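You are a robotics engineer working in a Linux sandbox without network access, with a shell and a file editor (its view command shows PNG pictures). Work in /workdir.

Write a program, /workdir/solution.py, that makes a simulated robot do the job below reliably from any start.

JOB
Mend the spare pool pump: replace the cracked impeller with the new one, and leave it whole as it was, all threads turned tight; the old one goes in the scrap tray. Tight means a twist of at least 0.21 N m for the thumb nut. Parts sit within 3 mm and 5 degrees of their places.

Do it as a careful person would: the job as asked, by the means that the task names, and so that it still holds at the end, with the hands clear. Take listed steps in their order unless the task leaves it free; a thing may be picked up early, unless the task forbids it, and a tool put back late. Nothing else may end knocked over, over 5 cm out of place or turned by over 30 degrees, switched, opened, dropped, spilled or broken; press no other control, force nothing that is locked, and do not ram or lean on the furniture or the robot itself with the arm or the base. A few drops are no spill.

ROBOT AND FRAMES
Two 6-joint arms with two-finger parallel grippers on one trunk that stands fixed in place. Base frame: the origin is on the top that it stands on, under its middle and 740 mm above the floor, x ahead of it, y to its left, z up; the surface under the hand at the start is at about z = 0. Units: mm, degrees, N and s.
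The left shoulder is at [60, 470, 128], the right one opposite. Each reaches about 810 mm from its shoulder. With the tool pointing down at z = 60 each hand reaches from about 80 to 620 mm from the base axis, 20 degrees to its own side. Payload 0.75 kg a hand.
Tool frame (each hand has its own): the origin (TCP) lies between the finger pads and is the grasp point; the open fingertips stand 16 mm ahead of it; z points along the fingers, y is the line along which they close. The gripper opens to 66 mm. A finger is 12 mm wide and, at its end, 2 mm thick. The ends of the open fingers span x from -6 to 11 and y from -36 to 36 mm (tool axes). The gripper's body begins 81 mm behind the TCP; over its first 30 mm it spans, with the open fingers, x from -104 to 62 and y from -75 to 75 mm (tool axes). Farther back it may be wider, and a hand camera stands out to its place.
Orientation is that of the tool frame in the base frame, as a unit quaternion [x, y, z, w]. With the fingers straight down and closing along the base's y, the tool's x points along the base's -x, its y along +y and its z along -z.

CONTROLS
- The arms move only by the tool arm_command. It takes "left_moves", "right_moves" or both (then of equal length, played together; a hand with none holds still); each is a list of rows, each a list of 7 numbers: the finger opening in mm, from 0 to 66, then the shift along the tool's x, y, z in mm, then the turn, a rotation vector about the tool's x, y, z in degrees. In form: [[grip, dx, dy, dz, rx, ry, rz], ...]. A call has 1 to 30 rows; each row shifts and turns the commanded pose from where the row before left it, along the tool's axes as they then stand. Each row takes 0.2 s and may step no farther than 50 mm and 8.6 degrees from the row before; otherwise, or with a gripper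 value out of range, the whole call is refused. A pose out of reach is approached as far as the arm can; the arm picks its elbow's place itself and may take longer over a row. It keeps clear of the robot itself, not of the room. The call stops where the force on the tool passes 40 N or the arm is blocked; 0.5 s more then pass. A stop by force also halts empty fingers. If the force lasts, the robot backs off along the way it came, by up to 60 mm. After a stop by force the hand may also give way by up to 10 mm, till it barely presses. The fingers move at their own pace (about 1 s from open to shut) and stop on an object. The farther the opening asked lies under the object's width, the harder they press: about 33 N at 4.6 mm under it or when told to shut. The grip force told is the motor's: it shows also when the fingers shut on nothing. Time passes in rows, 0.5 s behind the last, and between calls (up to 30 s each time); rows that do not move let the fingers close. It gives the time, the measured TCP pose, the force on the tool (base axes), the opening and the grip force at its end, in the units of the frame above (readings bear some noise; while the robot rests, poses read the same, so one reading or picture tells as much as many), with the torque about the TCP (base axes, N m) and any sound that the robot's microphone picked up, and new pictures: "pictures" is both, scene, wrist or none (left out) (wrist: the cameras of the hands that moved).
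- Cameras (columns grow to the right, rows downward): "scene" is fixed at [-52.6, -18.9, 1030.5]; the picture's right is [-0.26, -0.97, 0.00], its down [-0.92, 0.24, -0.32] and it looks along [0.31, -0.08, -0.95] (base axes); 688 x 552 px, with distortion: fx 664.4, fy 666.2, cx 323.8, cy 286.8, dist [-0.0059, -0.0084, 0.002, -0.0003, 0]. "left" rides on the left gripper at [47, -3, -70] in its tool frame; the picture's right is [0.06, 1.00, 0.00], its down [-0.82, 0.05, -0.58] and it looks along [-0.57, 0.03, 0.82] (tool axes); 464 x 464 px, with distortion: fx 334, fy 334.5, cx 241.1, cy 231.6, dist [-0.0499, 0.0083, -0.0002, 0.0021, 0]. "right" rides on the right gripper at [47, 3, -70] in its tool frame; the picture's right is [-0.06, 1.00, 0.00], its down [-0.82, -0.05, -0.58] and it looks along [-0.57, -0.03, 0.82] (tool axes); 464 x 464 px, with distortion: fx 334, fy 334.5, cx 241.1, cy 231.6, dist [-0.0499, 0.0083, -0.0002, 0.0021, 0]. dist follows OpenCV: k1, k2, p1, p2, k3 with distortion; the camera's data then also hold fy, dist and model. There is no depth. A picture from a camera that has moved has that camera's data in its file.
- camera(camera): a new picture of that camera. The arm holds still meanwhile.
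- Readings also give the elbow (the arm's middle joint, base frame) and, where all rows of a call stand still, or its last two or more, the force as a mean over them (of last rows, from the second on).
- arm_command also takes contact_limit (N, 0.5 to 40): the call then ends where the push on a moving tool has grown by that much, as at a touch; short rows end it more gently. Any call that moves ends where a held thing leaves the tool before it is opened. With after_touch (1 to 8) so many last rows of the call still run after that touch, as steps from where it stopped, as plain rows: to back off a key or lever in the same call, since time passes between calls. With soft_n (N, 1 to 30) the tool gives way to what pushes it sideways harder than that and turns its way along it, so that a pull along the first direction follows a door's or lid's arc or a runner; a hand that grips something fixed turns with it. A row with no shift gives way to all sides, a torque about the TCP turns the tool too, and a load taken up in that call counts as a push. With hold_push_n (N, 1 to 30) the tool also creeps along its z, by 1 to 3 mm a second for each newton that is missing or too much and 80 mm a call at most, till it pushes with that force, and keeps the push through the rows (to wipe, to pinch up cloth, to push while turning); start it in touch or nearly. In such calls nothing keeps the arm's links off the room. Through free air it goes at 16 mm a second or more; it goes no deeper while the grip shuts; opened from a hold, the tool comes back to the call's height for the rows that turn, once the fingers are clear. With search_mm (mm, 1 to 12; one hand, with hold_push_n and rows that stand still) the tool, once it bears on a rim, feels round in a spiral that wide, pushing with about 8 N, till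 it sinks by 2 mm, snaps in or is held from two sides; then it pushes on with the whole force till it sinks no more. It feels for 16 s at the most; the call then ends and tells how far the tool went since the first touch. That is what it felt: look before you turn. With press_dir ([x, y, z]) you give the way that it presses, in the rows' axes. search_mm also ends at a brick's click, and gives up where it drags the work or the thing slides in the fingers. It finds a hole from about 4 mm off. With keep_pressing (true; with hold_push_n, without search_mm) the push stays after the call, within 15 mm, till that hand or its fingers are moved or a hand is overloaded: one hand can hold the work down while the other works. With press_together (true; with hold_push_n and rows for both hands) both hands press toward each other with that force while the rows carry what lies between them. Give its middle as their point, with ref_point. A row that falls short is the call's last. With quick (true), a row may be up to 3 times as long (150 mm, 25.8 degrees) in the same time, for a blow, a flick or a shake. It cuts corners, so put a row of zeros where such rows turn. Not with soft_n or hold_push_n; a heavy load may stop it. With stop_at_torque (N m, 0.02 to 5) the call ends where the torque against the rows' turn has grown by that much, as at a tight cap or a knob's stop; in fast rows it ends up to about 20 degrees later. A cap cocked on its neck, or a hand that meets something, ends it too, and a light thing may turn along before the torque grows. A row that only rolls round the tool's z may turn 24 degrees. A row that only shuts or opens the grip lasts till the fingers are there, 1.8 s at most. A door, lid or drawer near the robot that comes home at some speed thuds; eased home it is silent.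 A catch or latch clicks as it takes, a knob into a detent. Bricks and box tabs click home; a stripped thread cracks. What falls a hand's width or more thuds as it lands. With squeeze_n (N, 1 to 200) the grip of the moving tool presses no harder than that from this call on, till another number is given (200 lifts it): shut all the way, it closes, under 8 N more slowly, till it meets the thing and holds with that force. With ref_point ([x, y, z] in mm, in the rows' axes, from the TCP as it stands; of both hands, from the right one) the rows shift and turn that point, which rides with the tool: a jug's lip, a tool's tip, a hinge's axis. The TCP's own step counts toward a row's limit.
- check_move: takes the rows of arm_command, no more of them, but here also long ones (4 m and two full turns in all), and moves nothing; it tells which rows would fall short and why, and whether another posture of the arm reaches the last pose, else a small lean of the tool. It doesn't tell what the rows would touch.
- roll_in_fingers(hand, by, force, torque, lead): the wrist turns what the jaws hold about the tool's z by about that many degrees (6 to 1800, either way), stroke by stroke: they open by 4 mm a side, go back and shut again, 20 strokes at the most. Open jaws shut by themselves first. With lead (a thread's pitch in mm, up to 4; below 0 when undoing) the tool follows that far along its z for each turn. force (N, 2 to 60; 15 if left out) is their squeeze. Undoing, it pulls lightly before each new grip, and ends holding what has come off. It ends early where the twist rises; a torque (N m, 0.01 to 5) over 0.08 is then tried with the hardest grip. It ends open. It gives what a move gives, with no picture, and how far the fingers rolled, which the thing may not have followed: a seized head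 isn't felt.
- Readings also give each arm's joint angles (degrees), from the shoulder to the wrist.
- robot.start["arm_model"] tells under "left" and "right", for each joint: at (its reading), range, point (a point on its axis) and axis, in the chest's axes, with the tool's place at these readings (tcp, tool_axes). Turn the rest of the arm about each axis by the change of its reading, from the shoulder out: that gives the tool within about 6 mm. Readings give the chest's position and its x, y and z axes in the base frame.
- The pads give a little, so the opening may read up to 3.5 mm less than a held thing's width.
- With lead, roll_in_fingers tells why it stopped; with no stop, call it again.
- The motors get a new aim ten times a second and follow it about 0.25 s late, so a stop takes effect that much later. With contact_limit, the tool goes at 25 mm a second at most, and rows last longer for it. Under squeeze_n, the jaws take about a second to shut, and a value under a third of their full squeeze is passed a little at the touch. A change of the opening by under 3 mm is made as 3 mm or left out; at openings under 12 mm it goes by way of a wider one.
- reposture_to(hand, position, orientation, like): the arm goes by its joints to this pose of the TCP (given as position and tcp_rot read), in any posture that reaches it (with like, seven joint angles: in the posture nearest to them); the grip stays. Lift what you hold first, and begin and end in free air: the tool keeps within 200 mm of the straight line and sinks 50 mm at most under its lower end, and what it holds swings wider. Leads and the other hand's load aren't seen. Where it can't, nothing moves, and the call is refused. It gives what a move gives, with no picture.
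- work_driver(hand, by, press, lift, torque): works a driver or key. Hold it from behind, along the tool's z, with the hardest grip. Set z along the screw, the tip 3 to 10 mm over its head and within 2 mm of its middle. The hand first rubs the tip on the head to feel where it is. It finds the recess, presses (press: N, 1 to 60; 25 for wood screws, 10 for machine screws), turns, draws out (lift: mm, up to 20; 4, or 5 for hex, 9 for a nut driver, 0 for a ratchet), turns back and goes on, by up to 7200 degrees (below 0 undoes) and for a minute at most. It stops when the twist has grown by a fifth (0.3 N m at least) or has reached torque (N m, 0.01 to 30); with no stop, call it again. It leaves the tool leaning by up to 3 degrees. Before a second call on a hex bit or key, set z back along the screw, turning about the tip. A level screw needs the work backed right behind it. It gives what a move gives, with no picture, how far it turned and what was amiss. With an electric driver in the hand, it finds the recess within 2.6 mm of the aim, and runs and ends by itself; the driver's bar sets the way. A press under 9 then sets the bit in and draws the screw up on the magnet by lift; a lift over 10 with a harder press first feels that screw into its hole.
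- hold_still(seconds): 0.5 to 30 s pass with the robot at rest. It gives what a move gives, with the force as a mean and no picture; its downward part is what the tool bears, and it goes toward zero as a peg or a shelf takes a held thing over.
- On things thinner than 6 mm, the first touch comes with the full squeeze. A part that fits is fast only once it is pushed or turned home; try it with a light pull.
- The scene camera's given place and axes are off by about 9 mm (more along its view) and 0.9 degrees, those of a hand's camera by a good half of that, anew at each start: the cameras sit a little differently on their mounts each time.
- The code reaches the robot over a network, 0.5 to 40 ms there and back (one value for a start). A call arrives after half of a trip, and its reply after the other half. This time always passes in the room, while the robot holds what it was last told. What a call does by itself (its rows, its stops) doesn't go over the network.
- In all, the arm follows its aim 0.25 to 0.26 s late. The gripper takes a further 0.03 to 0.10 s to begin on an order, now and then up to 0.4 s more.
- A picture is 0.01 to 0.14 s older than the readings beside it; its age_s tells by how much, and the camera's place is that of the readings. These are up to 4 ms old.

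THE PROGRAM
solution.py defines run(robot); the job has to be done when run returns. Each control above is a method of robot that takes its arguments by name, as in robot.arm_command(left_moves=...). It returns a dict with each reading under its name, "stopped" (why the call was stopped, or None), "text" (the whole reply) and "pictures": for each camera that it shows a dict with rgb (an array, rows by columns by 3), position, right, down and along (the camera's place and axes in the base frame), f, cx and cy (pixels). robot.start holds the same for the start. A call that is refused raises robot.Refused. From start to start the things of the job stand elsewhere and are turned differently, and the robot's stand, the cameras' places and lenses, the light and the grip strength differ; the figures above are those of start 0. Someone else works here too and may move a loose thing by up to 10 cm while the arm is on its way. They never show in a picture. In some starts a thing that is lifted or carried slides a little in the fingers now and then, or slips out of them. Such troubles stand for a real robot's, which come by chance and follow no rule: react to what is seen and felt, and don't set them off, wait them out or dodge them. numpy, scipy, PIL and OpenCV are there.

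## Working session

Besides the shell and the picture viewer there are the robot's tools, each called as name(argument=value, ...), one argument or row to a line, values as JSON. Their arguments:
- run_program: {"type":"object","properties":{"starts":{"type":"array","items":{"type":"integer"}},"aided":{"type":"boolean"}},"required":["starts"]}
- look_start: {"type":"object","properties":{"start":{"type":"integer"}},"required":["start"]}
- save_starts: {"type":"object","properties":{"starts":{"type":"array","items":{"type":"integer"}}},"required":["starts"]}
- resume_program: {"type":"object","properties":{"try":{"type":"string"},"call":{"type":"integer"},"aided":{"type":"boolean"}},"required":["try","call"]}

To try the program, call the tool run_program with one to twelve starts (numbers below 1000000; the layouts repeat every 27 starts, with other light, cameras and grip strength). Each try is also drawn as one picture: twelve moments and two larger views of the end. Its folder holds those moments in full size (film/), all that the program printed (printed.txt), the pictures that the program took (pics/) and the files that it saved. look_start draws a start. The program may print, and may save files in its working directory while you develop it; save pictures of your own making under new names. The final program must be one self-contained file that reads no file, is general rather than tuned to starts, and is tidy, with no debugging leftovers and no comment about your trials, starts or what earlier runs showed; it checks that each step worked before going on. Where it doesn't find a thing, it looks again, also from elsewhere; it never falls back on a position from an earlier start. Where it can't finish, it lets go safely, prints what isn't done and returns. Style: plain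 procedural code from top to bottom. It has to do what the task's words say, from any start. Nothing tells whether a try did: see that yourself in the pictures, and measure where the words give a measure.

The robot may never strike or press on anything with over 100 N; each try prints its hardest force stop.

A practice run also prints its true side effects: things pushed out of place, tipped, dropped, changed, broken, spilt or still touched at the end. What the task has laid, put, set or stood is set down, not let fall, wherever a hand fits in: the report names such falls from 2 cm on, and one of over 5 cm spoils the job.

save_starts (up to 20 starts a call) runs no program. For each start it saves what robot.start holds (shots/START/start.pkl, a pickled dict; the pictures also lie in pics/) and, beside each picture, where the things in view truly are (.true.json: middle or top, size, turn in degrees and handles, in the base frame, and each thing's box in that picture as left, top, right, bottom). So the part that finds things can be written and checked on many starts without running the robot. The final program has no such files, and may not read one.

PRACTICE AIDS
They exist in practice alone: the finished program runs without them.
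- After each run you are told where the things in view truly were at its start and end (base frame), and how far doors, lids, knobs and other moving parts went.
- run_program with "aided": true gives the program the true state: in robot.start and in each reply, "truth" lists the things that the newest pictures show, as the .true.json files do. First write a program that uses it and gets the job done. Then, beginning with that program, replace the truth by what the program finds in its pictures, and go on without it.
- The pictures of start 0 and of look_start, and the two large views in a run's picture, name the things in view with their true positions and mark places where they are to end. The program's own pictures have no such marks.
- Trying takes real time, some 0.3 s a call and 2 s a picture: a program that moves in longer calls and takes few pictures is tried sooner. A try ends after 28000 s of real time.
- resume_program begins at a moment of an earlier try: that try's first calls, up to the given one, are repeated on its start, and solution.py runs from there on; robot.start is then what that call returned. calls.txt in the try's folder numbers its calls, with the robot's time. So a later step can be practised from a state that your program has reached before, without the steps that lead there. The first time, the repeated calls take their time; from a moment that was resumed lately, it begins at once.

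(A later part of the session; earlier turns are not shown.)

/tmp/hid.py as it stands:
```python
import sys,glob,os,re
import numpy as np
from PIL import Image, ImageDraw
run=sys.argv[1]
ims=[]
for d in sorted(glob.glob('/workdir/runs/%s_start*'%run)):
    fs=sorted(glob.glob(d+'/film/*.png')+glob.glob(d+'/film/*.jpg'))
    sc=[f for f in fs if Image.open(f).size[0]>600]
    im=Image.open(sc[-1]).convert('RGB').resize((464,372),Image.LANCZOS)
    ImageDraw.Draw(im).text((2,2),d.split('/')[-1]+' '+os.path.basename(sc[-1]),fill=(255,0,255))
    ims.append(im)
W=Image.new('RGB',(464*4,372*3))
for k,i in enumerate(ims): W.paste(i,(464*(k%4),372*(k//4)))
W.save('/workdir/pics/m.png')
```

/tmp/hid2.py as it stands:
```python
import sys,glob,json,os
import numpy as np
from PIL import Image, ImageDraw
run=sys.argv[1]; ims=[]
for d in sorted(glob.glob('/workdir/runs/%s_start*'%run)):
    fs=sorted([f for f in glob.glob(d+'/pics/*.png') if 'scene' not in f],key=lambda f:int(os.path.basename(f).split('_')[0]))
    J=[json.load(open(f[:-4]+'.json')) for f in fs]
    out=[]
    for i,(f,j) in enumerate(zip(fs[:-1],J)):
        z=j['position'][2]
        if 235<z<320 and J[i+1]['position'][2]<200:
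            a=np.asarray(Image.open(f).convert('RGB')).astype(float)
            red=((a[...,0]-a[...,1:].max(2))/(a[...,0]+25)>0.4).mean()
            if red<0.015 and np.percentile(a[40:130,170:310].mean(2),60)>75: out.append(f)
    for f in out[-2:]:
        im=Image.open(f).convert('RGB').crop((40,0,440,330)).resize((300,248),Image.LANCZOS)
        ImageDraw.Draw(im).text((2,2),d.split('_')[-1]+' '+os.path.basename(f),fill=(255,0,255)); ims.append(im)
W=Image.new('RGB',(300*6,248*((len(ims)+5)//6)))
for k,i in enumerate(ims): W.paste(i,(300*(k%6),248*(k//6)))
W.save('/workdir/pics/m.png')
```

run_program(
  starts=[130,131,132,133,134,7351,46002,213377,460918,600613,824466,999331],
)

```text
start 130: the program ran to its end; ended at 1821 s after 1052 calls; force stops 0; side effects: none; picture: runs/081_start130/film.png
truly, at the start (base frame, mm): new impeller middle [154.0, -252.0, 16.0], turned -21.0 degrees; pump housing middle [334.0, -35.0, 181.0], turned -90.0 degrees; thumb nut middle [303.0, 10.0, 202.0], turned -90.0 degrees; thumb nut middle [394.0, 10.0, 202.0], turned -90.0 degrees; thumb nut middle [303.0, -81.0, 202.0], turned -90.0 degrees; thumb nut middle [394.0, -81.0, 202.0], turned -90.0 degrees; spare scrap top [328.0, -385.0, 4.0], turned -90.0 degrees; scrap tray middle [328.0, -385.0, 15.0], turned -90.0 degrees; leaflet middle [564.0, -353.0, 133.0], turned -83.0 degrees
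truly, at the end (base frame, mm): pump housing middle [335.0, -36.0, 181.0], turned -90.0 degrees; thumb nut middle [303.0, 10.0, 202.0], turned -25.0 degrees; thumb nut middle [394.0, 10.0, 202.0], turned -125.0 degrees; thumb nut middle [303.0, -81.0, 202.0], turned 10.0 degrees; thumb nut middle [394.0, -81.0, 202.0], turned -4.0 degrees; cracked impeller middle [328.0, -386.0, 20.0], turned -17.0 degrees; spare scrap top [328.0, -385.0, 4.0], turned -90.0 degrees; scrap tray middle [328.0, -385.0, 15.0], turned -90.0 degrees; leaflet middle [564.0, -353.0, 133.0], turned -83.0 degrees
Mishap: the old impeller isn't where it was.
The first nut is tight, at about 0.45 N m.
Mishap: a place is out of the right arm's reach.
The third nut is tight, at about 0.39 N m.
The second nut is tight, at about 0.60 N m.
The fourth nut is tight, at about 0.43 N m.
The pump is mended.

start 131: the program ran to its end; ended at 1826 s after 1027 calls; force stops 0; side effects: none; picture: runs/081_start131/film.png
truly, at the start (base frame, mm): new impeller middle [185.0, 160.0, 16.0], turned -172.0 degrees; pump diffuser middle [348.0, 35.0, 161.0], turned -90.0 degrees; pump housing middle [334.0, 35.0, 181.0], turned -90.0 degrees; thumb nut middle [303.0, 81.0, 202.0], turned -90.0 degrees; thumb nut middle [394.0, 81.0, 202.0], turned -90.0 degrees; thumb nut middle [303.0, -10.0, 202.0], turned -90.0 degrees; thumb nut middle [394.0, -10.0, 202.0], turned -90.0 degrees; spare scrap top [201.0, -197.0, 4.0], turned -150.0 degrees; leaflet middle [578.0, -282.0, 133.0], turned -93.0 degrees; scrap tray middle [201.0, -197.0, 15.0], turned -150.0 degrees
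truly, at the end (base frame, mm): pump diffuser middle [347.0, 35.0, 161.0], turned -90.0 degrees; pump housing middle [334.0, 36.0, 181.0], turned -90.0 degrees; thumb nut middle [303.0, 81.0, 202.0], turned -107.0 degrees; thumb nut middle [394.0, 81.0, 202.0], turned 16.0 degrees; thumb nut middle [303.0, -10.0, 202.0], turned -43.0 degrees; thumb nut middle [394.0, -10.0, 202.0], turned -105.0 degrees; cracked impeller middle [201.0, -198.0, 20.0], turned -151.0 degrees; spare scrap top [201.0, -197.0, 4.0], turned -150.0 degrees; leaflet middle [578.0, -282.0, 133.0], turned -93.0 degrees; scrap tray middle [201.0, -197.0, 15.0], turned -150.0 degrees
The first nut is tight, at about 0.42 N m.
The third nut is tight, at about 0.40 N m.
Mishap: the second nut sits askew in the fingers.
The second nut is tight, at about 0.48 N m.
The fourth nut is tight, at about 0.41 N m.
The pump is mended.

start 132: the program ran to its end; ended at 1607 s after 912 calls; force stops 0; side effects: none; picture: runs/081_start132/film.png
truly, at the start (base frame, mm): new impeller middle [134.0, -64.0, 16.0], turned -158.0 degrees; pump housing middle [264.0, 35.0, 181.0], turned -90.0 degrees; thumb nut middle [232.0, 81.0, 202.0], turned -90.0 degrees; thumb nut middle [323.0, 81.0, 202.0], turned -90.0 degrees; thumb nut middle [232.0, -10.0, 202.0], turned -90.0 degrees; thumb nut middle [323.0, -10.0, 202.0], turned -90.0 degrees; spare scrap top [257.0, -315.0, 4.0], turned -90.0 degrees; leaflet middle [498.0, -201.0, 133.0], turned -86.0 degrees; scrap tray middle [257.0, -315.0, 15.0], turned -90.0 degrees
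truly, at the end (base frame, mm): pump diffuser middle [277.0, 36.0, 161.0], turned -90.0 degrees; pump housing middle [263.0, 36.0, 181.0], turned -90.0 degrees; thumb nut middle [232.0, 81.0, 202.0], turned -46.0 degrees; thumb nut middle [323.0, 81.0, 202.0], turned -21.0 degrees; thumb nut middle [232.0, -10.0, 202.0], turned -86.0 degrees; thumb nut middle [323.0, -10.0, 202.0], turned 5.0 degrees; cracked impeller middle [257.0, -313.0, 20.0], turned 21.0 degrees; spare scrap top [257.0, -315.0, 4.0], turned -90.0 degrees; scrap tray middle [257.0, -315.0, 15.0], turned -90.0 degrees; leaflet middle [498.0, -201.0, 133.0], turned -86.0 degrees
The first nut is tight, at about 0.39 N m.
The third nut is tight, at about 0.51 N m.
The second nut is tight, at about 0.45 N m.
The fourth nut is tight, at about 0.42 N m.
The pump is mended.

start 133: the program ran to its end; ended at 1617 s after 1003 calls; force stops 0; side effects: none; picture: runs/081_start133/film.png
truly, at the start (base frame, mm): new impeller middle [196.0, -21.0, 16.0], turned 24.0 degrees; pump diffuser middle [348.0, 106.0, 161.0], turned -90.0 degrees; pump housing middle [334.0, 106.0, 181.0], turned -90.0 degrees; thumb nut middle [303.0, 152.0, 202.0], turned -90.0 degrees; thumb nut middle [394.0, 152.0, 202.0], turned -90.0 degrees; thumb nut middle [303.0, 61.0, 202.0], turned -90.0 degrees; thumb nut middle [394.0, 61.0, 202.0], turned -90.0 degrees; cracked impeller middle [348.0, 106.0, 158.0], turned -90.0 degrees; spare scrap top [328.0, -244.0, 4.0], turned -90.0 degrees; scrap tray middle [328.0, -244.0, 15.0], turned -90.0 degrees; leaflet middle [547.0, -176.0, 133.0], turned -107.0 degrees
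truly, at the end (base frame, mm): new impeller middle [348.0, 106.0, 158.0], turned 30.0 degrees; pump diffuser middle [348.0, 107.0, 161.0], turned -90.0 degrees; pump housing middle [334.0, 107.0, 181.0], turned -90.0 degrees; thumb nut middle [303.0, 152.0, 202.0], turned 18.0 degrees; thumb nut middle [394.0, 152.0, 202.0], turned 7.0 degrees; thumb nut middle [303.0, 61.0, 202.0], turned 5.0 degrees; thumb nut middle [394.0, 61.0, 202.0], turned -12.0 degrees; cracked impeller middle [323.0, -241.0, 20.0], turned -96.0 degrees; spare scrap top [328.0, -244.0, 4.0], turned -90.0 degrees; scrap tray middle [328.0, -244.0, 15.0], turned -90.0 degrees
Mishap: the old impeller doesn't come down on its place.
The first nut is tight, at about 0.47 N m.
The third nut is tight, at about 0.42 N m.
The second nut is tight, at about 0.41 N m.
The fourth nut is tight, at about 0.47 N m.
The pump is mended.

start 134: the program ran to its end; ended at 1559 s after 924 calls; force stops 0; side effects: none; picture: runs/081_start134/film.png
truly, at the start (base frame, mm): new impeller middle [167.0, -56.0, 16.0], turned 142.0 degrees; pump diffuser middle [348.0, 106.0, 161.0], turned -90.0 degrees; pump housing middle [334.0, 106.0, 181.0], turned -90.0 degrees; thumb nut middle [303.0, 152.0, 202.0], turned -90.0 degrees; thumb nut middle [394.0, 152.0, 202.0], turned -90.0 degrees; thumb nut middle [303.0, 61.0, 202.0], turned -90.0 degrees; thumb nut middle [394.0, 61.0, 202.0], turned -90.0 degrees; spare scrap top [328.0, -244.0, 4.0], turned -90.0 degrees; scrap tray middle [328.0, -244.0, 15.0], turned -90.0 degrees
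truly, at the end (base frame, mm): pump diffuser middle [348.0, 107.0, 161.0], turned -90.0 degrees; pump housing middle [334.0, 107.0, 181.0], turned -90.0 degrees; thumb nut middle [303.0, 152.0, 202.0], turned 17.0 degrees; thumb nut middle [394.0, 152.0, 202.0], turned -18.0 degrees; thumb nut middle [303.0, 61.0, 202.0], turned -33.0 degrees; thumb nut middle [394.0, 61.0, 202.0], turned 19.0 degrees; cracked impeller middle [328.0, -247.0, 20.0], turned 157.0 degrees; spare scrap top [328.0, -244.0, 4.0], turned -90.0 degrees; scrap tray middle [328.0, -244.0, 15.0], turned -90.0 degrees
The first nut is tight, at about 0.43 N m.
The third nut is tight, at about 0.47 N m.
The second nut is tight, at about 0.43 N m.
The fourth nut is tight, at about 0.46 N m.
The pump is mended.

start 7351: the program ran to its end; ended at 1635 s after 944 calls; force stops 0; side effects: none; picture: runs/081_start7351/film.png
truly, at the start (base frame, mm): new impeller middle [268.0, -30.0, 16.0], turned -119.0 degrees; pump diffuser middle [348.0, 106.0, 161.0], turned -90.0 degrees; pump housing middle [334.0, 106.0, 181.0], turned -90.0 degrees; thumb nut middle [303.0, 152.0, 202.0], turned -90.0 degrees; thumb nut middle [394.0, 152.0, 202.0], turned -90.0 degrees; thumb nut middle [303.0, 61.0, 202.0], turned -90.0 degrees; thumb nut middle [394.0, 61.0, 202.0], turned -90.0 degrees; spare scrap top [328.0, -244.0, 4.0], turned -90.0 degrees; scrap tray middle [328.0, -244.0, 15.0], turned -90.0 degrees
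truly, at the end (base frame, mm): pump diffuser middle [348.0, 105.0, 161.0], turned -90.0 degrees; pump housing middle [334.0, 106.0, 181.0], turned -90.0 degrees; thumb nut middle [303.0, 152.0, 202.0], turned 12.0 degrees; thumb nut middle [394.0, 152.0, 202.0], turned -34.0 degrees; thumb nut middle [303.0, 61.0, 202.0], turned -31.0 degrees; thumb nut middle [394.0, 61.0, 202.0], turned 21.0 degrees; cracked impeller middle [326.0, -245.0, 20.0], turned 171.0 degrees; spare scrap top [328.0, -244.0, 4.0], turned -90.0 degrees; scrap tray middle [328.0, -244.0, 15.0], turned -90.0 degrees
Mishap: the diffuser has slipped out.
The first nut is tight, at about 0.43 N m.
The third nut is tight, at about 0.43 N m.
The second nut is tight, at about 0.43 N m.
The fourth nut is tight, at about 0.39 N m.
The pump is mended.

start 46002: the program ran to its end; ended at 1733 s after 1056 calls; force stops 0; side effects: none; picture: runs/081_start46002/film.png
truly, at the start (base frame, mm): new impeller middle [187.0, -127.0, 16.0], turned -74.0 degrees; pump housing middle [264.0, 35.0, 181.0], turned -90.0 degrees; thumb nut middle [232.0, 81.0, 202.0], turned -90.0 degrees; thumb nut middle [323.0, 81.0, 202.0], turned -90.0 degrees; thumb nut middle [232.0, -10.0, 202.0], turned -90.0 degrees; thumb nut middle [323.0, -10.0, 202.0], turned -90.0 degrees; spare scrap top [257.0, -315.0, 4.0], turned -90.0 degrees; scrap tray middle [257.0, -315.0, 15.0], turned -90.0 degrees; leaflet middle [496.0, -283.0, 133.0], turned -86.0 degrees
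truly, at the end (base frame, mm): pump diffuser middle [277.0, 36.0, 161.0], turned -90.0 degrees; pump housing middle [264.0, 36.0, 181.0], turned -90.0 degrees; thumb nut middle [232.0, 81.0, 202.0], turned -75.0 degrees; thumb nut middle [323.0, 81.0, 202.0], turned 0.0 degrees; thumb nut middle [232.0, -10.0, 202.0], turned 6.0 degrees; thumb nut middle [323.0, -10.0, 202.0], turned 10.0 degrees; cracked impeller middle [255.0, -315.0, 20.0], turned 30.0 degrees; spare scrap top [257.0, -315.0, 4.0], turned -90.0 degrees; scrap tray middle [257.0, -315.0, 15.0], turned -90.0 degrees; leaflet middle [496.0, -283.0, 133.0], turned -86.0 degrees
Mishap: the new impeller isn't in its seat.
The first nut is tight, at about 0.48 N m.
The third nut is tight, at about 0.41 N m.
The second nut is tight, at about 0.47 N m.
The fourth nut is tight, at about 0.41 N m.
The pump is mended.

start 213377: the program ran to its end; ended at 1667 s after 1027 calls; force stops 0; side effects: none; picture: runs/081_start213377/film.png
truly, at the start (base frame, mm): new impeller middle [185.0, 160.0, 16.0], turned -172.0 degrees; pump diffuser middle [348.0, 35.0, 161.0], turned -90.0 degrees; pump housing middle [334.0, 35.0, 181.0], turned -90.0 degrees; thumb nut middle [303.0, 81.0, 202.0], turned -90.0 degrees; thumb nut middle [394.0, 81.0, 202.0], turned -90.0 degrees; thumb nut middle [303.0, -10.0, 202.0], turned -90.0 degrees; thumb nut middle [394.0, -10.0, 202.0], turned -90.0 degrees; cracked impeller middle [348.0, 35.0, 158.0], turned -90.0 degrees; spare scrap top [201.0, -197.0, 4.0], turned -150.0 degrees; leaflet middle [578.0, -282.0, 133.0], turned -93.0 degrees; scrap tray middle [201.0, -197.0, 15.0], turned -150.0 degrees
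truly, at the end (base frame, mm): new impeller middle [348.0, 35.0, 158.0], turned -150.0 degrees; pump diffuser middle [348.0, 36.0, 161.0], turned -90.0 degrees; pump housing middle [334.0, 36.0, 181.0], turned -90.0 degrees; thumb nut middle [303.0, 81.0, 202.0], turned -7.0 degrees; thumb nut middle [394.0, 81.0, 202.0], turned -8.0 degrees; thumb nut middle [303.0, -10.0, 202.0], turned -2.0 degrees; thumb nut middle [394.0, -10.0, 202.0], turned -75.0 degrees; cracked impeller middle [200.0, -197.0, 20.0], turned -151.0 degrees; spare scrap top [201.0, -197.0, 4.0], turned -150.0 degrees; leaflet middle [578.0, -282.0, 133.0], turned -93.0 degrees; scrap tray middle [201.0, -197.0, 15.0], turned -150.0 degrees
Mishap: the housing has slid in the fingers.
Mishap: the housing isn't where it was.
The first nut is tight, at about 0.44 N m.
The third nut is tight, at about 0.39 N m.
The second nut is tight, at about 0.43 N m.
The fourth nut is tight, at about 0.43 N m.
The pump is mended.

start 460918: the program ran to its end; ended at 1662 s after 1052 calls; force stops 0; side effects: none; picture: runs/081_start460918/film.png
truly, at the start (base frame, mm): new impeller middle [200.0, 110.0, 16.0], turned 84.0 degrees; pump diffuser middle [348.0, 106.0, 161.0], turned -90.0 degrees; pump housing middle [334.0, 106.0, 181.0], turned -90.0 degrees; thumb nut middle [303.0, 152.0, 202.0], turned -90.0 degrees; thumb nut middle [394.0, 152.0, 202.0], turned -90.0 degrees; thumb nut middle [303.0, 61.0, 202.0], turned -90.0 degrees; thumb nut middle [394.0, 61.0, 202.0], turned -90.0 degrees; spare scrap top [328.0, -244.0, 4.0], turned -90.0 degrees; scrap tray middle [328.0, -244.0, 15.0], turned -90.0 degrees
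truly, at the end (base frame, mm): pump diffuser middle [349.0, 106.0, 161.0], turned -90.0 degrees; pump housing middle [334.0, 107.0, 181.0], turned -90.0 degrees; thumb nut middle [303.0, 152.0, 202.0], turned 17.0 degrees; thumb nut middle [394.0, 152.0, 202.0], turned 4.0 degrees; thumb nut middle [303.0, 61.0, 202.0], turned -23.0 degrees; thumb nut middle [394.0, 61.0, 202.0], turned -94.0 degrees; cracked impeller middle [327.0, -245.0, 20.0], turned -143.0 degrees; spare scrap top [328.0, -244.0, 4.0], turned -90.0 degrees; scrap tray middle [328.0, -244.0, 15.0], turned -90.0 degrees
Mishap: the new impeller isn't in its seat.
The first nut is tight, at about 0.47 N m.
Mishap: the third nut doesn't get tight.
The third nut is tight, at about 0.56 N m.
The second nut is tight, at about 0.41 N m.
The fourth nut is tight, at about 0.39 N m.
The pump is mended.

start 600613: the program ran to its end; ended at 1776 s after 1110 calls; force stops 0; side effects: none; picture: runs/081_start600613/film.png
truly, at the start (base frame, mm): new impeller middle [196.0, -21.0, 16.0], turned 24.0 degrees; pump diffuser middle [348.0, 106.0, 161.0], turned -90.0 degrees; pump housing middle [334.0, 106.0, 181.0], turned -90.0 degrees; thumb nut middle [303.0, 152.0, 202.0], turned -90.0 degrees; thumb nut middle [394.0, 152.0, 202.0], turned -90.0 degrees; thumb nut middle [303.0, 61.0, 202.0], turned -90.0 degrees; thumb nut middle [394.0, 61.0, 202.0], turned -90.0 degrees; spare scrap top [328.0, -244.0, 4.0], turned -90.0 degrees; scrap tray middle [328.0, -244.0, 15.0], turned -90.0 degrees; leaflet middle [547.0, -176.0, 133.0], turned -107.0 degrees
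truly, at the end (base frame, mm): pump diffuser middle [347.0, 106.0, 161.0], turned -91.0 degrees; pump housing middle [334.0, 105.0, 181.0], turned -90.0 degrees; thumb nut middle [303.0, 152.0, 202.0], turned 16.0 degrees; thumb nut middle [394.0, 152.0, 202.0], turned -3.0 degrees; thumb nut middle [303.0, 61.0, 202.0], turned 6.0 degrees; thumb nut middle [394.0, 61.0, 202.0], turned -11.0 degrees; cracked impeller middle [325.0, -242.0, 20.0], turned -135.0 degrees; spare scrap top [328.0, -244.0, 4.0], turned -90.0 degrees; scrap tray middle [328.0, -244.0, 15.0], turned -90.0 degrees
Mishap: the old impeller doesn't come down on its place.
Mishap: the old impeller doesn't come down on its place.
The first nut is tight, at about 0.45 N m.
The third nut is tight, at about 0.38 N m.
The second nut is tight, at about 0.41 N m.
The fourth nut is tight, at about 0.39 N m.
The pump is mended.

start 824466: the program ran to its end; ended at 1685 s after 994 calls; force stops 0; side effects: none; picture: runs/081_start824466/film.png
truly, at the start (base frame, mm): new impeller middle [187.0, -127.0, 16.0], turned -74.0 degrees; pump housing middle [264.0, 35.0, 181.0], turned -90.0 degrees; thumb nut middle [232.0, 81.0, 202.0], turned -90.0 degrees; thumb nut middle [323.0, 81.0, 202.0], turned -90.0 degrees; thumb nut middle [232.0, -10.0, 202.0], turned -90.0 degrees; thumb nut middle [323.0, -10.0, 202.0], turned -90.0 degrees; spare scrap top [257.0, -315.0, 4.0], turned -90.0 degrees; leaflet middle [496.0, -283.0, 133.0], turned -86.0 degrees; scrap tray middle [257.0, -315.0, 15.0], turned -90.0 degrees
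truly, at the end (base frame, mm): pump diffuser middle [277.0, 36.0, 161.0], turned -90.0 degrees; pump housing middle [264.0, 36.0, 181.0], turned -90.0 degrees; thumb nut middle [232.0, 81.0, 202.0], turned 79.0 degrees; thumb nut middle [323.0, 81.0, 202.0], turned -26.0 degrees; thumb nut middle [232.0, -10.0, 202.0], turned 6.0 degrees; thumb nut middle [323.0, -10.0, 202.0], turned 50.0 degrees; cracked impeller middle [251.0, -310.0, 20.0], turned -139.0 degrees; spare scrap top [257.0, -315.0, 4.0], turned -90.0 degrees; leaflet middle [496.0, -283.0, 133.0], turned -86.0 degrees; scrap tray middle [257.0, -315.0, 15.0], turned -90.0 degrees
Mishap: the new impeller isn't in its seat.
Mishap: the left hand was stopped on its way (stopped in row 8 (left hand): the held thing left the tool; the commanded pose is now the measured one).
The first nut is tight, at about 0.42 N m.
Mishap: the third nut isn't where it was.
The third nut is tight, at about 0.45 N m.
The second nut is tight, at about 0.39 N m.
The fourth nut is tight, at about 0.41 N m.
The pump is mended.

start 999331: the program ran to its end; ended at 1525 s after 884 calls; force stops 0; side effects: none; picture: runs/081_start999331/film.png
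truly, at the start (base frame, mm): new impeller middle [268.0, -30.0, 16.0], turned -119.0 degrees; pump diffuser middle [348.0, 106.0, 161.0], turned -90.0 degrees; pump housing middle [334.0, 106.0, 181.0], turned -90.0 degrees; thumb nut middle [303.0, 152.0, 202.0], turned -90.0 degrees; thumb nut middle [394.0, 152.0, 202.0], turned -90.0 degrees; thumb nut middle [303.0, 61.0, 202.0], turned -90.0 degrees; thumb nut middle [394.0, 61.0, 202.0], turned -90.0 degrees; spare scrap top [328.0, -244.0, 4.0], turned -90.0 degrees; scrap tray middle [328.0, -244.0, 15.0], turned -90.0 degrees
truly, at the end (base frame, mm): pump diffuser middle [348.0, 107.0, 161.0], turned -90.0 degrees; pump housing middle [334.0, 107.0, 181.0], turned -90.0 degrees; thumb nut middle [303.0, 152.0, 202.0], turned -14.0 degrees; thumb nut middle [394.0, 152.0, 202.0], turned -52.0 degrees; thumb nut middle [303.0, 61.0, 202.0], turned 7.0 degrees; thumb nut middle [394.0, 61.0, 202.0], turned 14.0 degrees; cracked impeller middle [328.0, -245.0, 20.0], turned 96.0 degrees; spare scrap top [328.0, -244.0, 4.0], turned -90.0 degrees; scrap tray middle [328.0, -244.0, 15.0], turned -90.0 degrees
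The first nut is tight, at about 0.43 N m.
The third nut is tight, at about 0.38 N m.
The second nut is tight, at about 0.43 N m.
The fourth nut is tight, at about 0.44 N m.
The pump is mended.
```

```bash
cd /workdir; cmp solution.py dev/bak/final_e.py && cmp solution.py runs/081_start130/solution.py && cmp solution.py runs/078_start120/solution.py && echo "same as tested"; python3 /tmp/hid.py 081 && cp pics/m.png pics/m_end.png; python3 /tmp/hid2.py 081 && cp pics/m.png pics/m_hid.png; echo; cat runs/078_start*/printed.txt runs/081_start*/printed.txt | grep -o "about 0\.[0-9]*" | sort | sed -n '1p;$p'; cat runs/078_start*/printed.txt runs/081_start*/printed.txt | grep -c "is tight"; cat runs/078_start*/printed.txt runs/081_start*/printed.txt | grep -c "pump is mended"; grep -H Mishap runs/078_start*/printed.txt runs/081_start*/printed.txt | sed 's/runs\///; s/\/printed.txt//' | cut -c1-150; grep -n "open(\|truth\|pickle\|DEV\|import " solution.py
```

```text
same as tested

about 0.38
about 0.60
96
24
078_start121:Mishap: the fourth nut doesn't go in.
078_start123:Mishap: the right hand was stopped on its way (stopped in row 7 (right hand): the held thing left the tool; the commanded pose is now the
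078_start124:Mishap: the new impeller isn't where it was.
078_start125:Mishap: the old impeller isn't where it was.
078_start126:Mishap: the new impeller isn't where it was.
078_start127:Mishap: the housing isn't where it was.
078_start128:Mishap: the left hand was stopped on its way (stopped in row 6 (left hand): the held thing left the tool; the commanded pose is now the m
078_start128:Mishap: the left hand was stopped on its way (stopped in row 5 (left hand): the held thing left the tool; the commanded pose is now the m
078_start128:Mishap: the first nut isn't where it was.
081_start130:Mishap: the old impeller isn't where it was.
081_start130:Mishap: a place is out of the right arm's reach.
081_start131:Mishap: the second nut sits askew in the fingers.
081_start133:Mishap: the old impeller doesn't come down on its place.
081_start213377:Mishap: the housing has slid in the fingers.
081_start213377:Mishap: the housing isn't where it was.
081_start46002:Mishap: the new impeller isn't in its seat.
081_start460918:Mishap: the new impeller isn't in its seat.
081_start460918:Mishap: the third nut doesn't get tight.
081_start600613:Mishap: the old impeller doesn't come down on its place.
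081_start600613:Mishap: the old impeller doesn't come down on its place.
081_start7351:Mishap: the diffuser has slipped out.
081_start824466:Mishap: the new impeller isn't in its seat.
081_start824466:Mishap: the left hand was stopped on its way (stopped in row 8 (left hand): the held thing left the tool; the commanded pose is now th
081_start824466:Mishap: the third nut isn't where it was.
2:from itertools import combinations, product
4:import cv2
5:import numpy as np
6:from scipy.ndimage import distance_transform_edt, gaussian_filter, map_coordinates
7:from scipy.optimize import differential_evolution, least_squares
8:from scipy.spatial.transform import Rotation
```

View /workdir/pics/m_end.png

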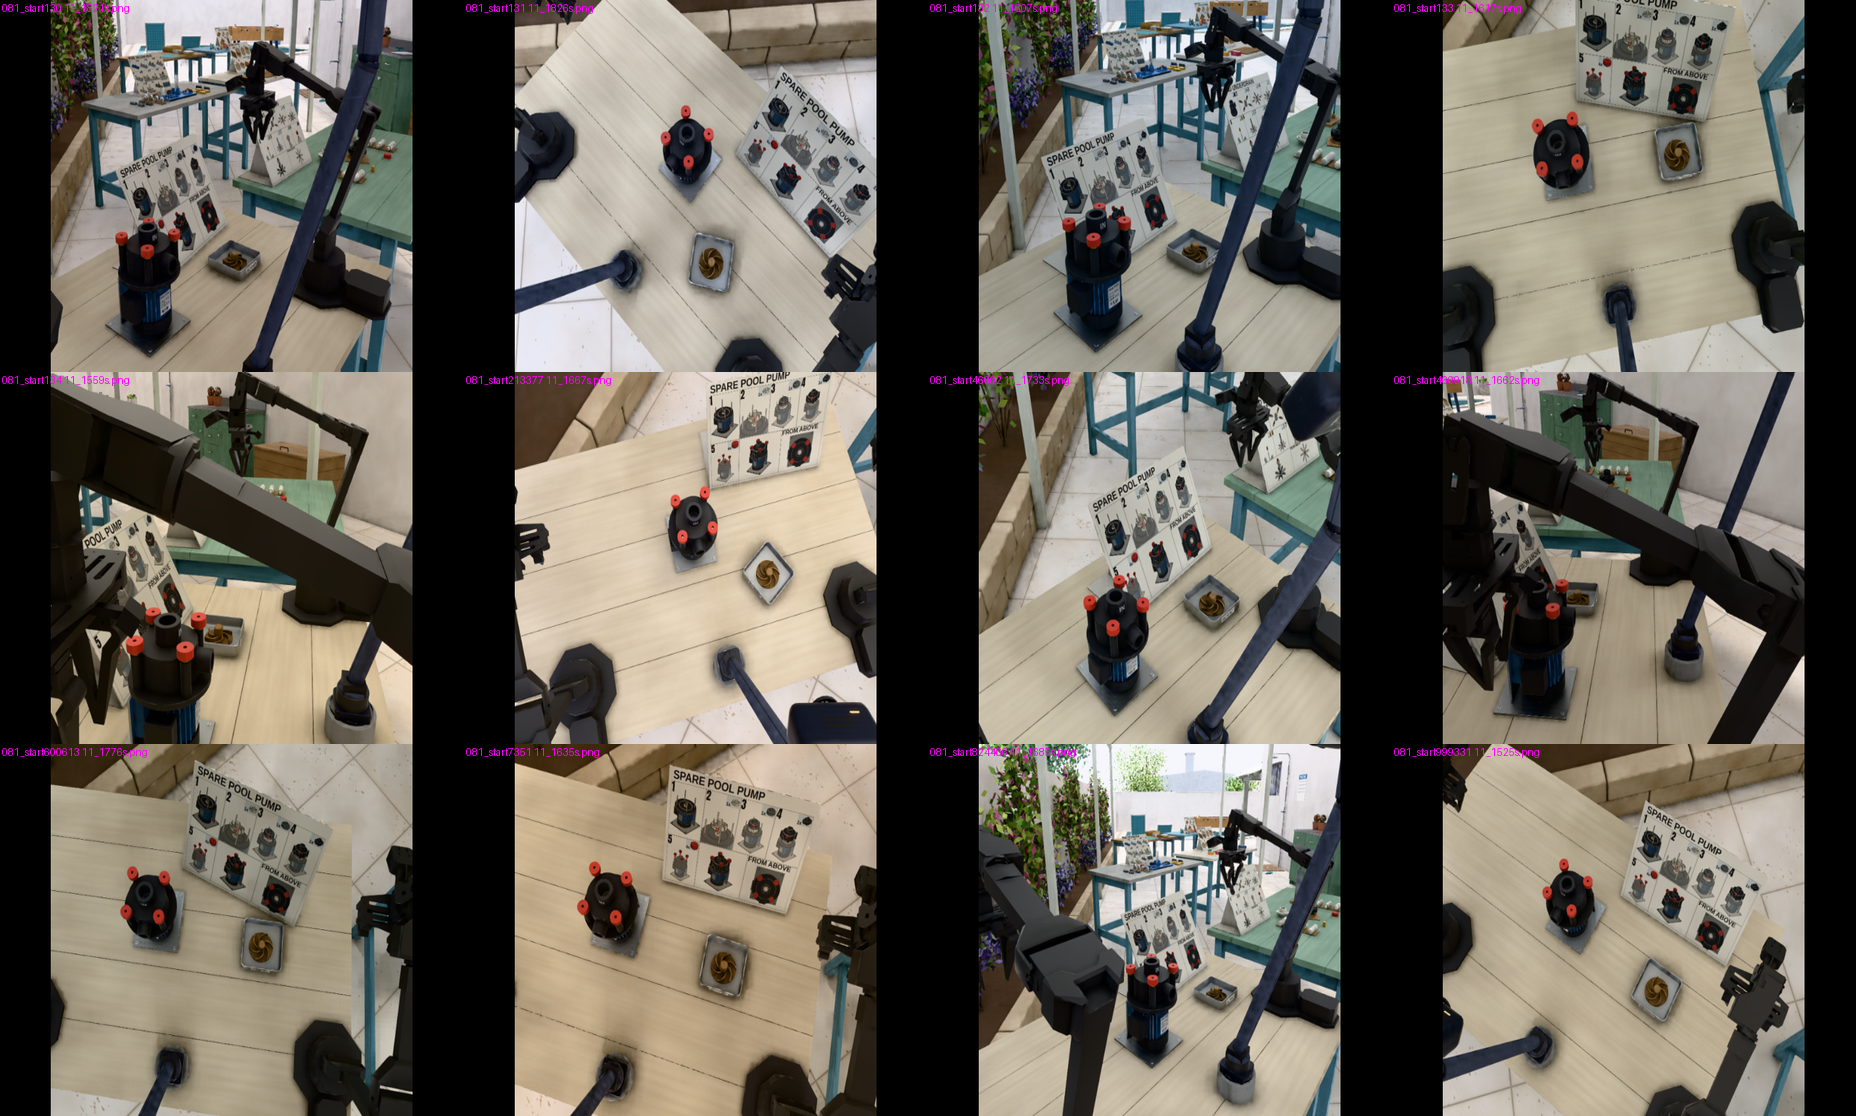

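View /workdir/pics/m_hid.png

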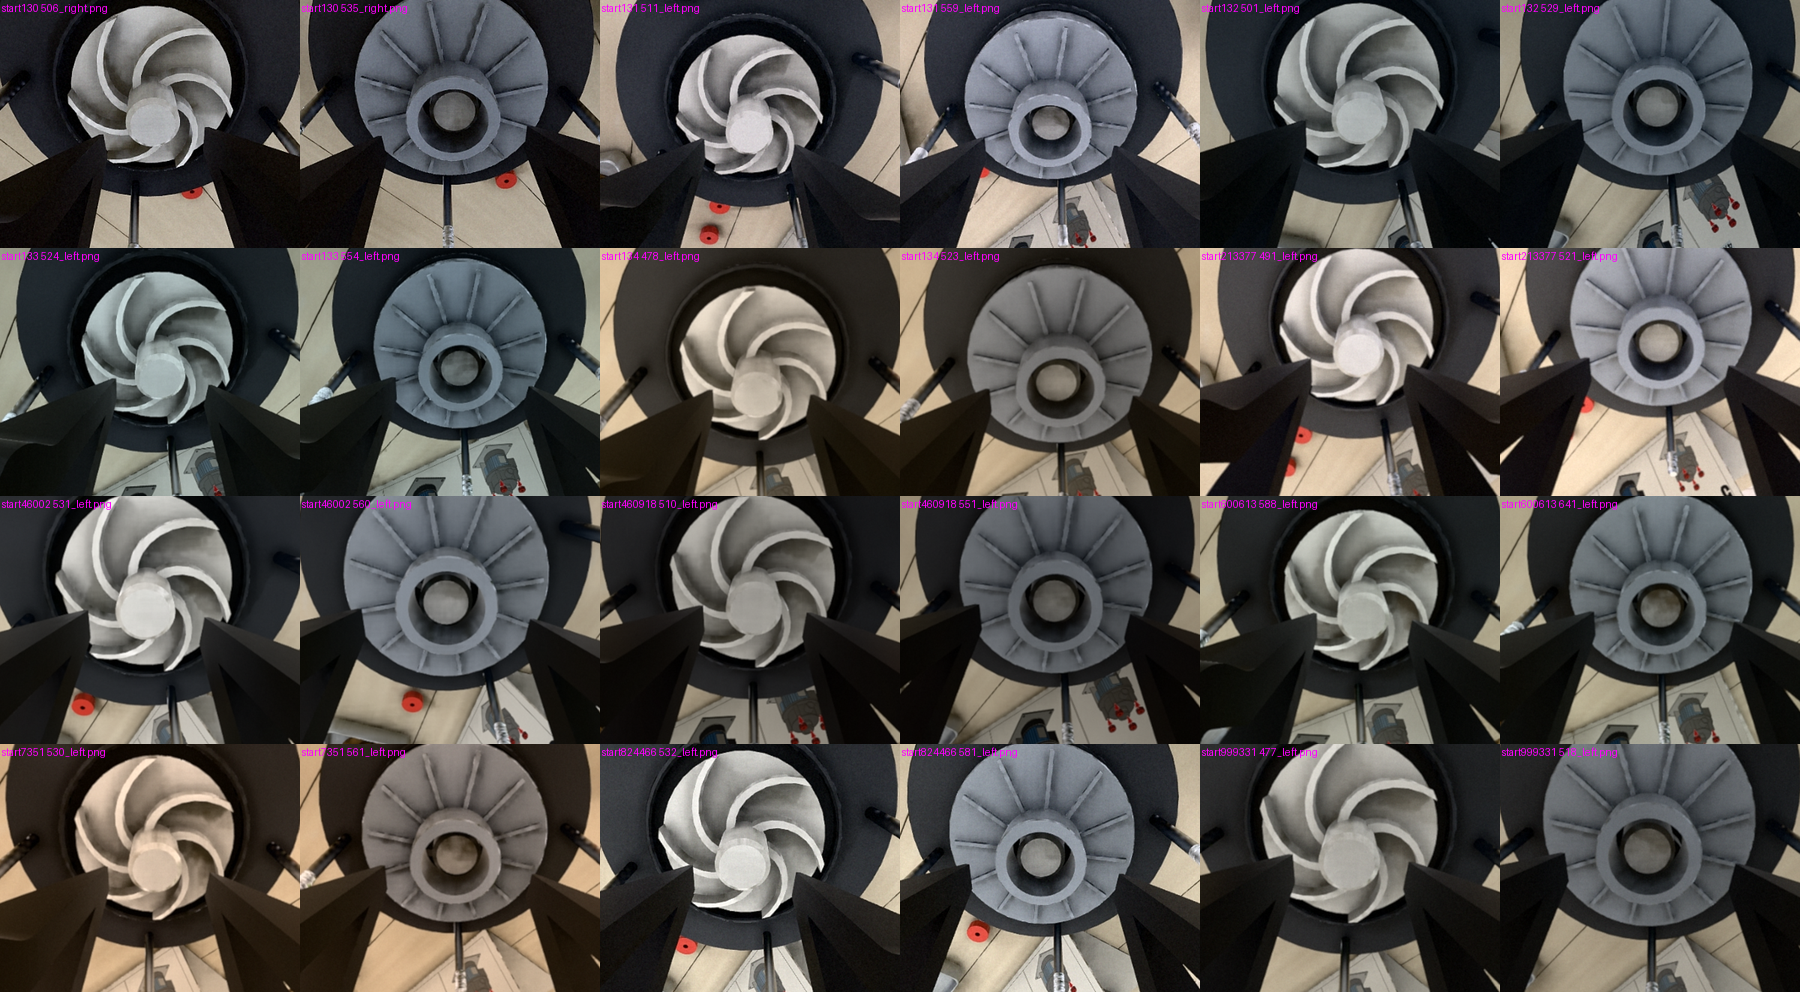

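```bash
cd /workdir && cmp solution.py dev/bak/final_e.py && echo identical && python3 -c "import ast;ast.parse(open('solution.py').read());print('parses')" && wc -l solution.py && grep -nE "truth|open\(|pickle|imread|imwrite|DEV" solution.py || true
```

```text
identical
parses
1689 solution.py
```

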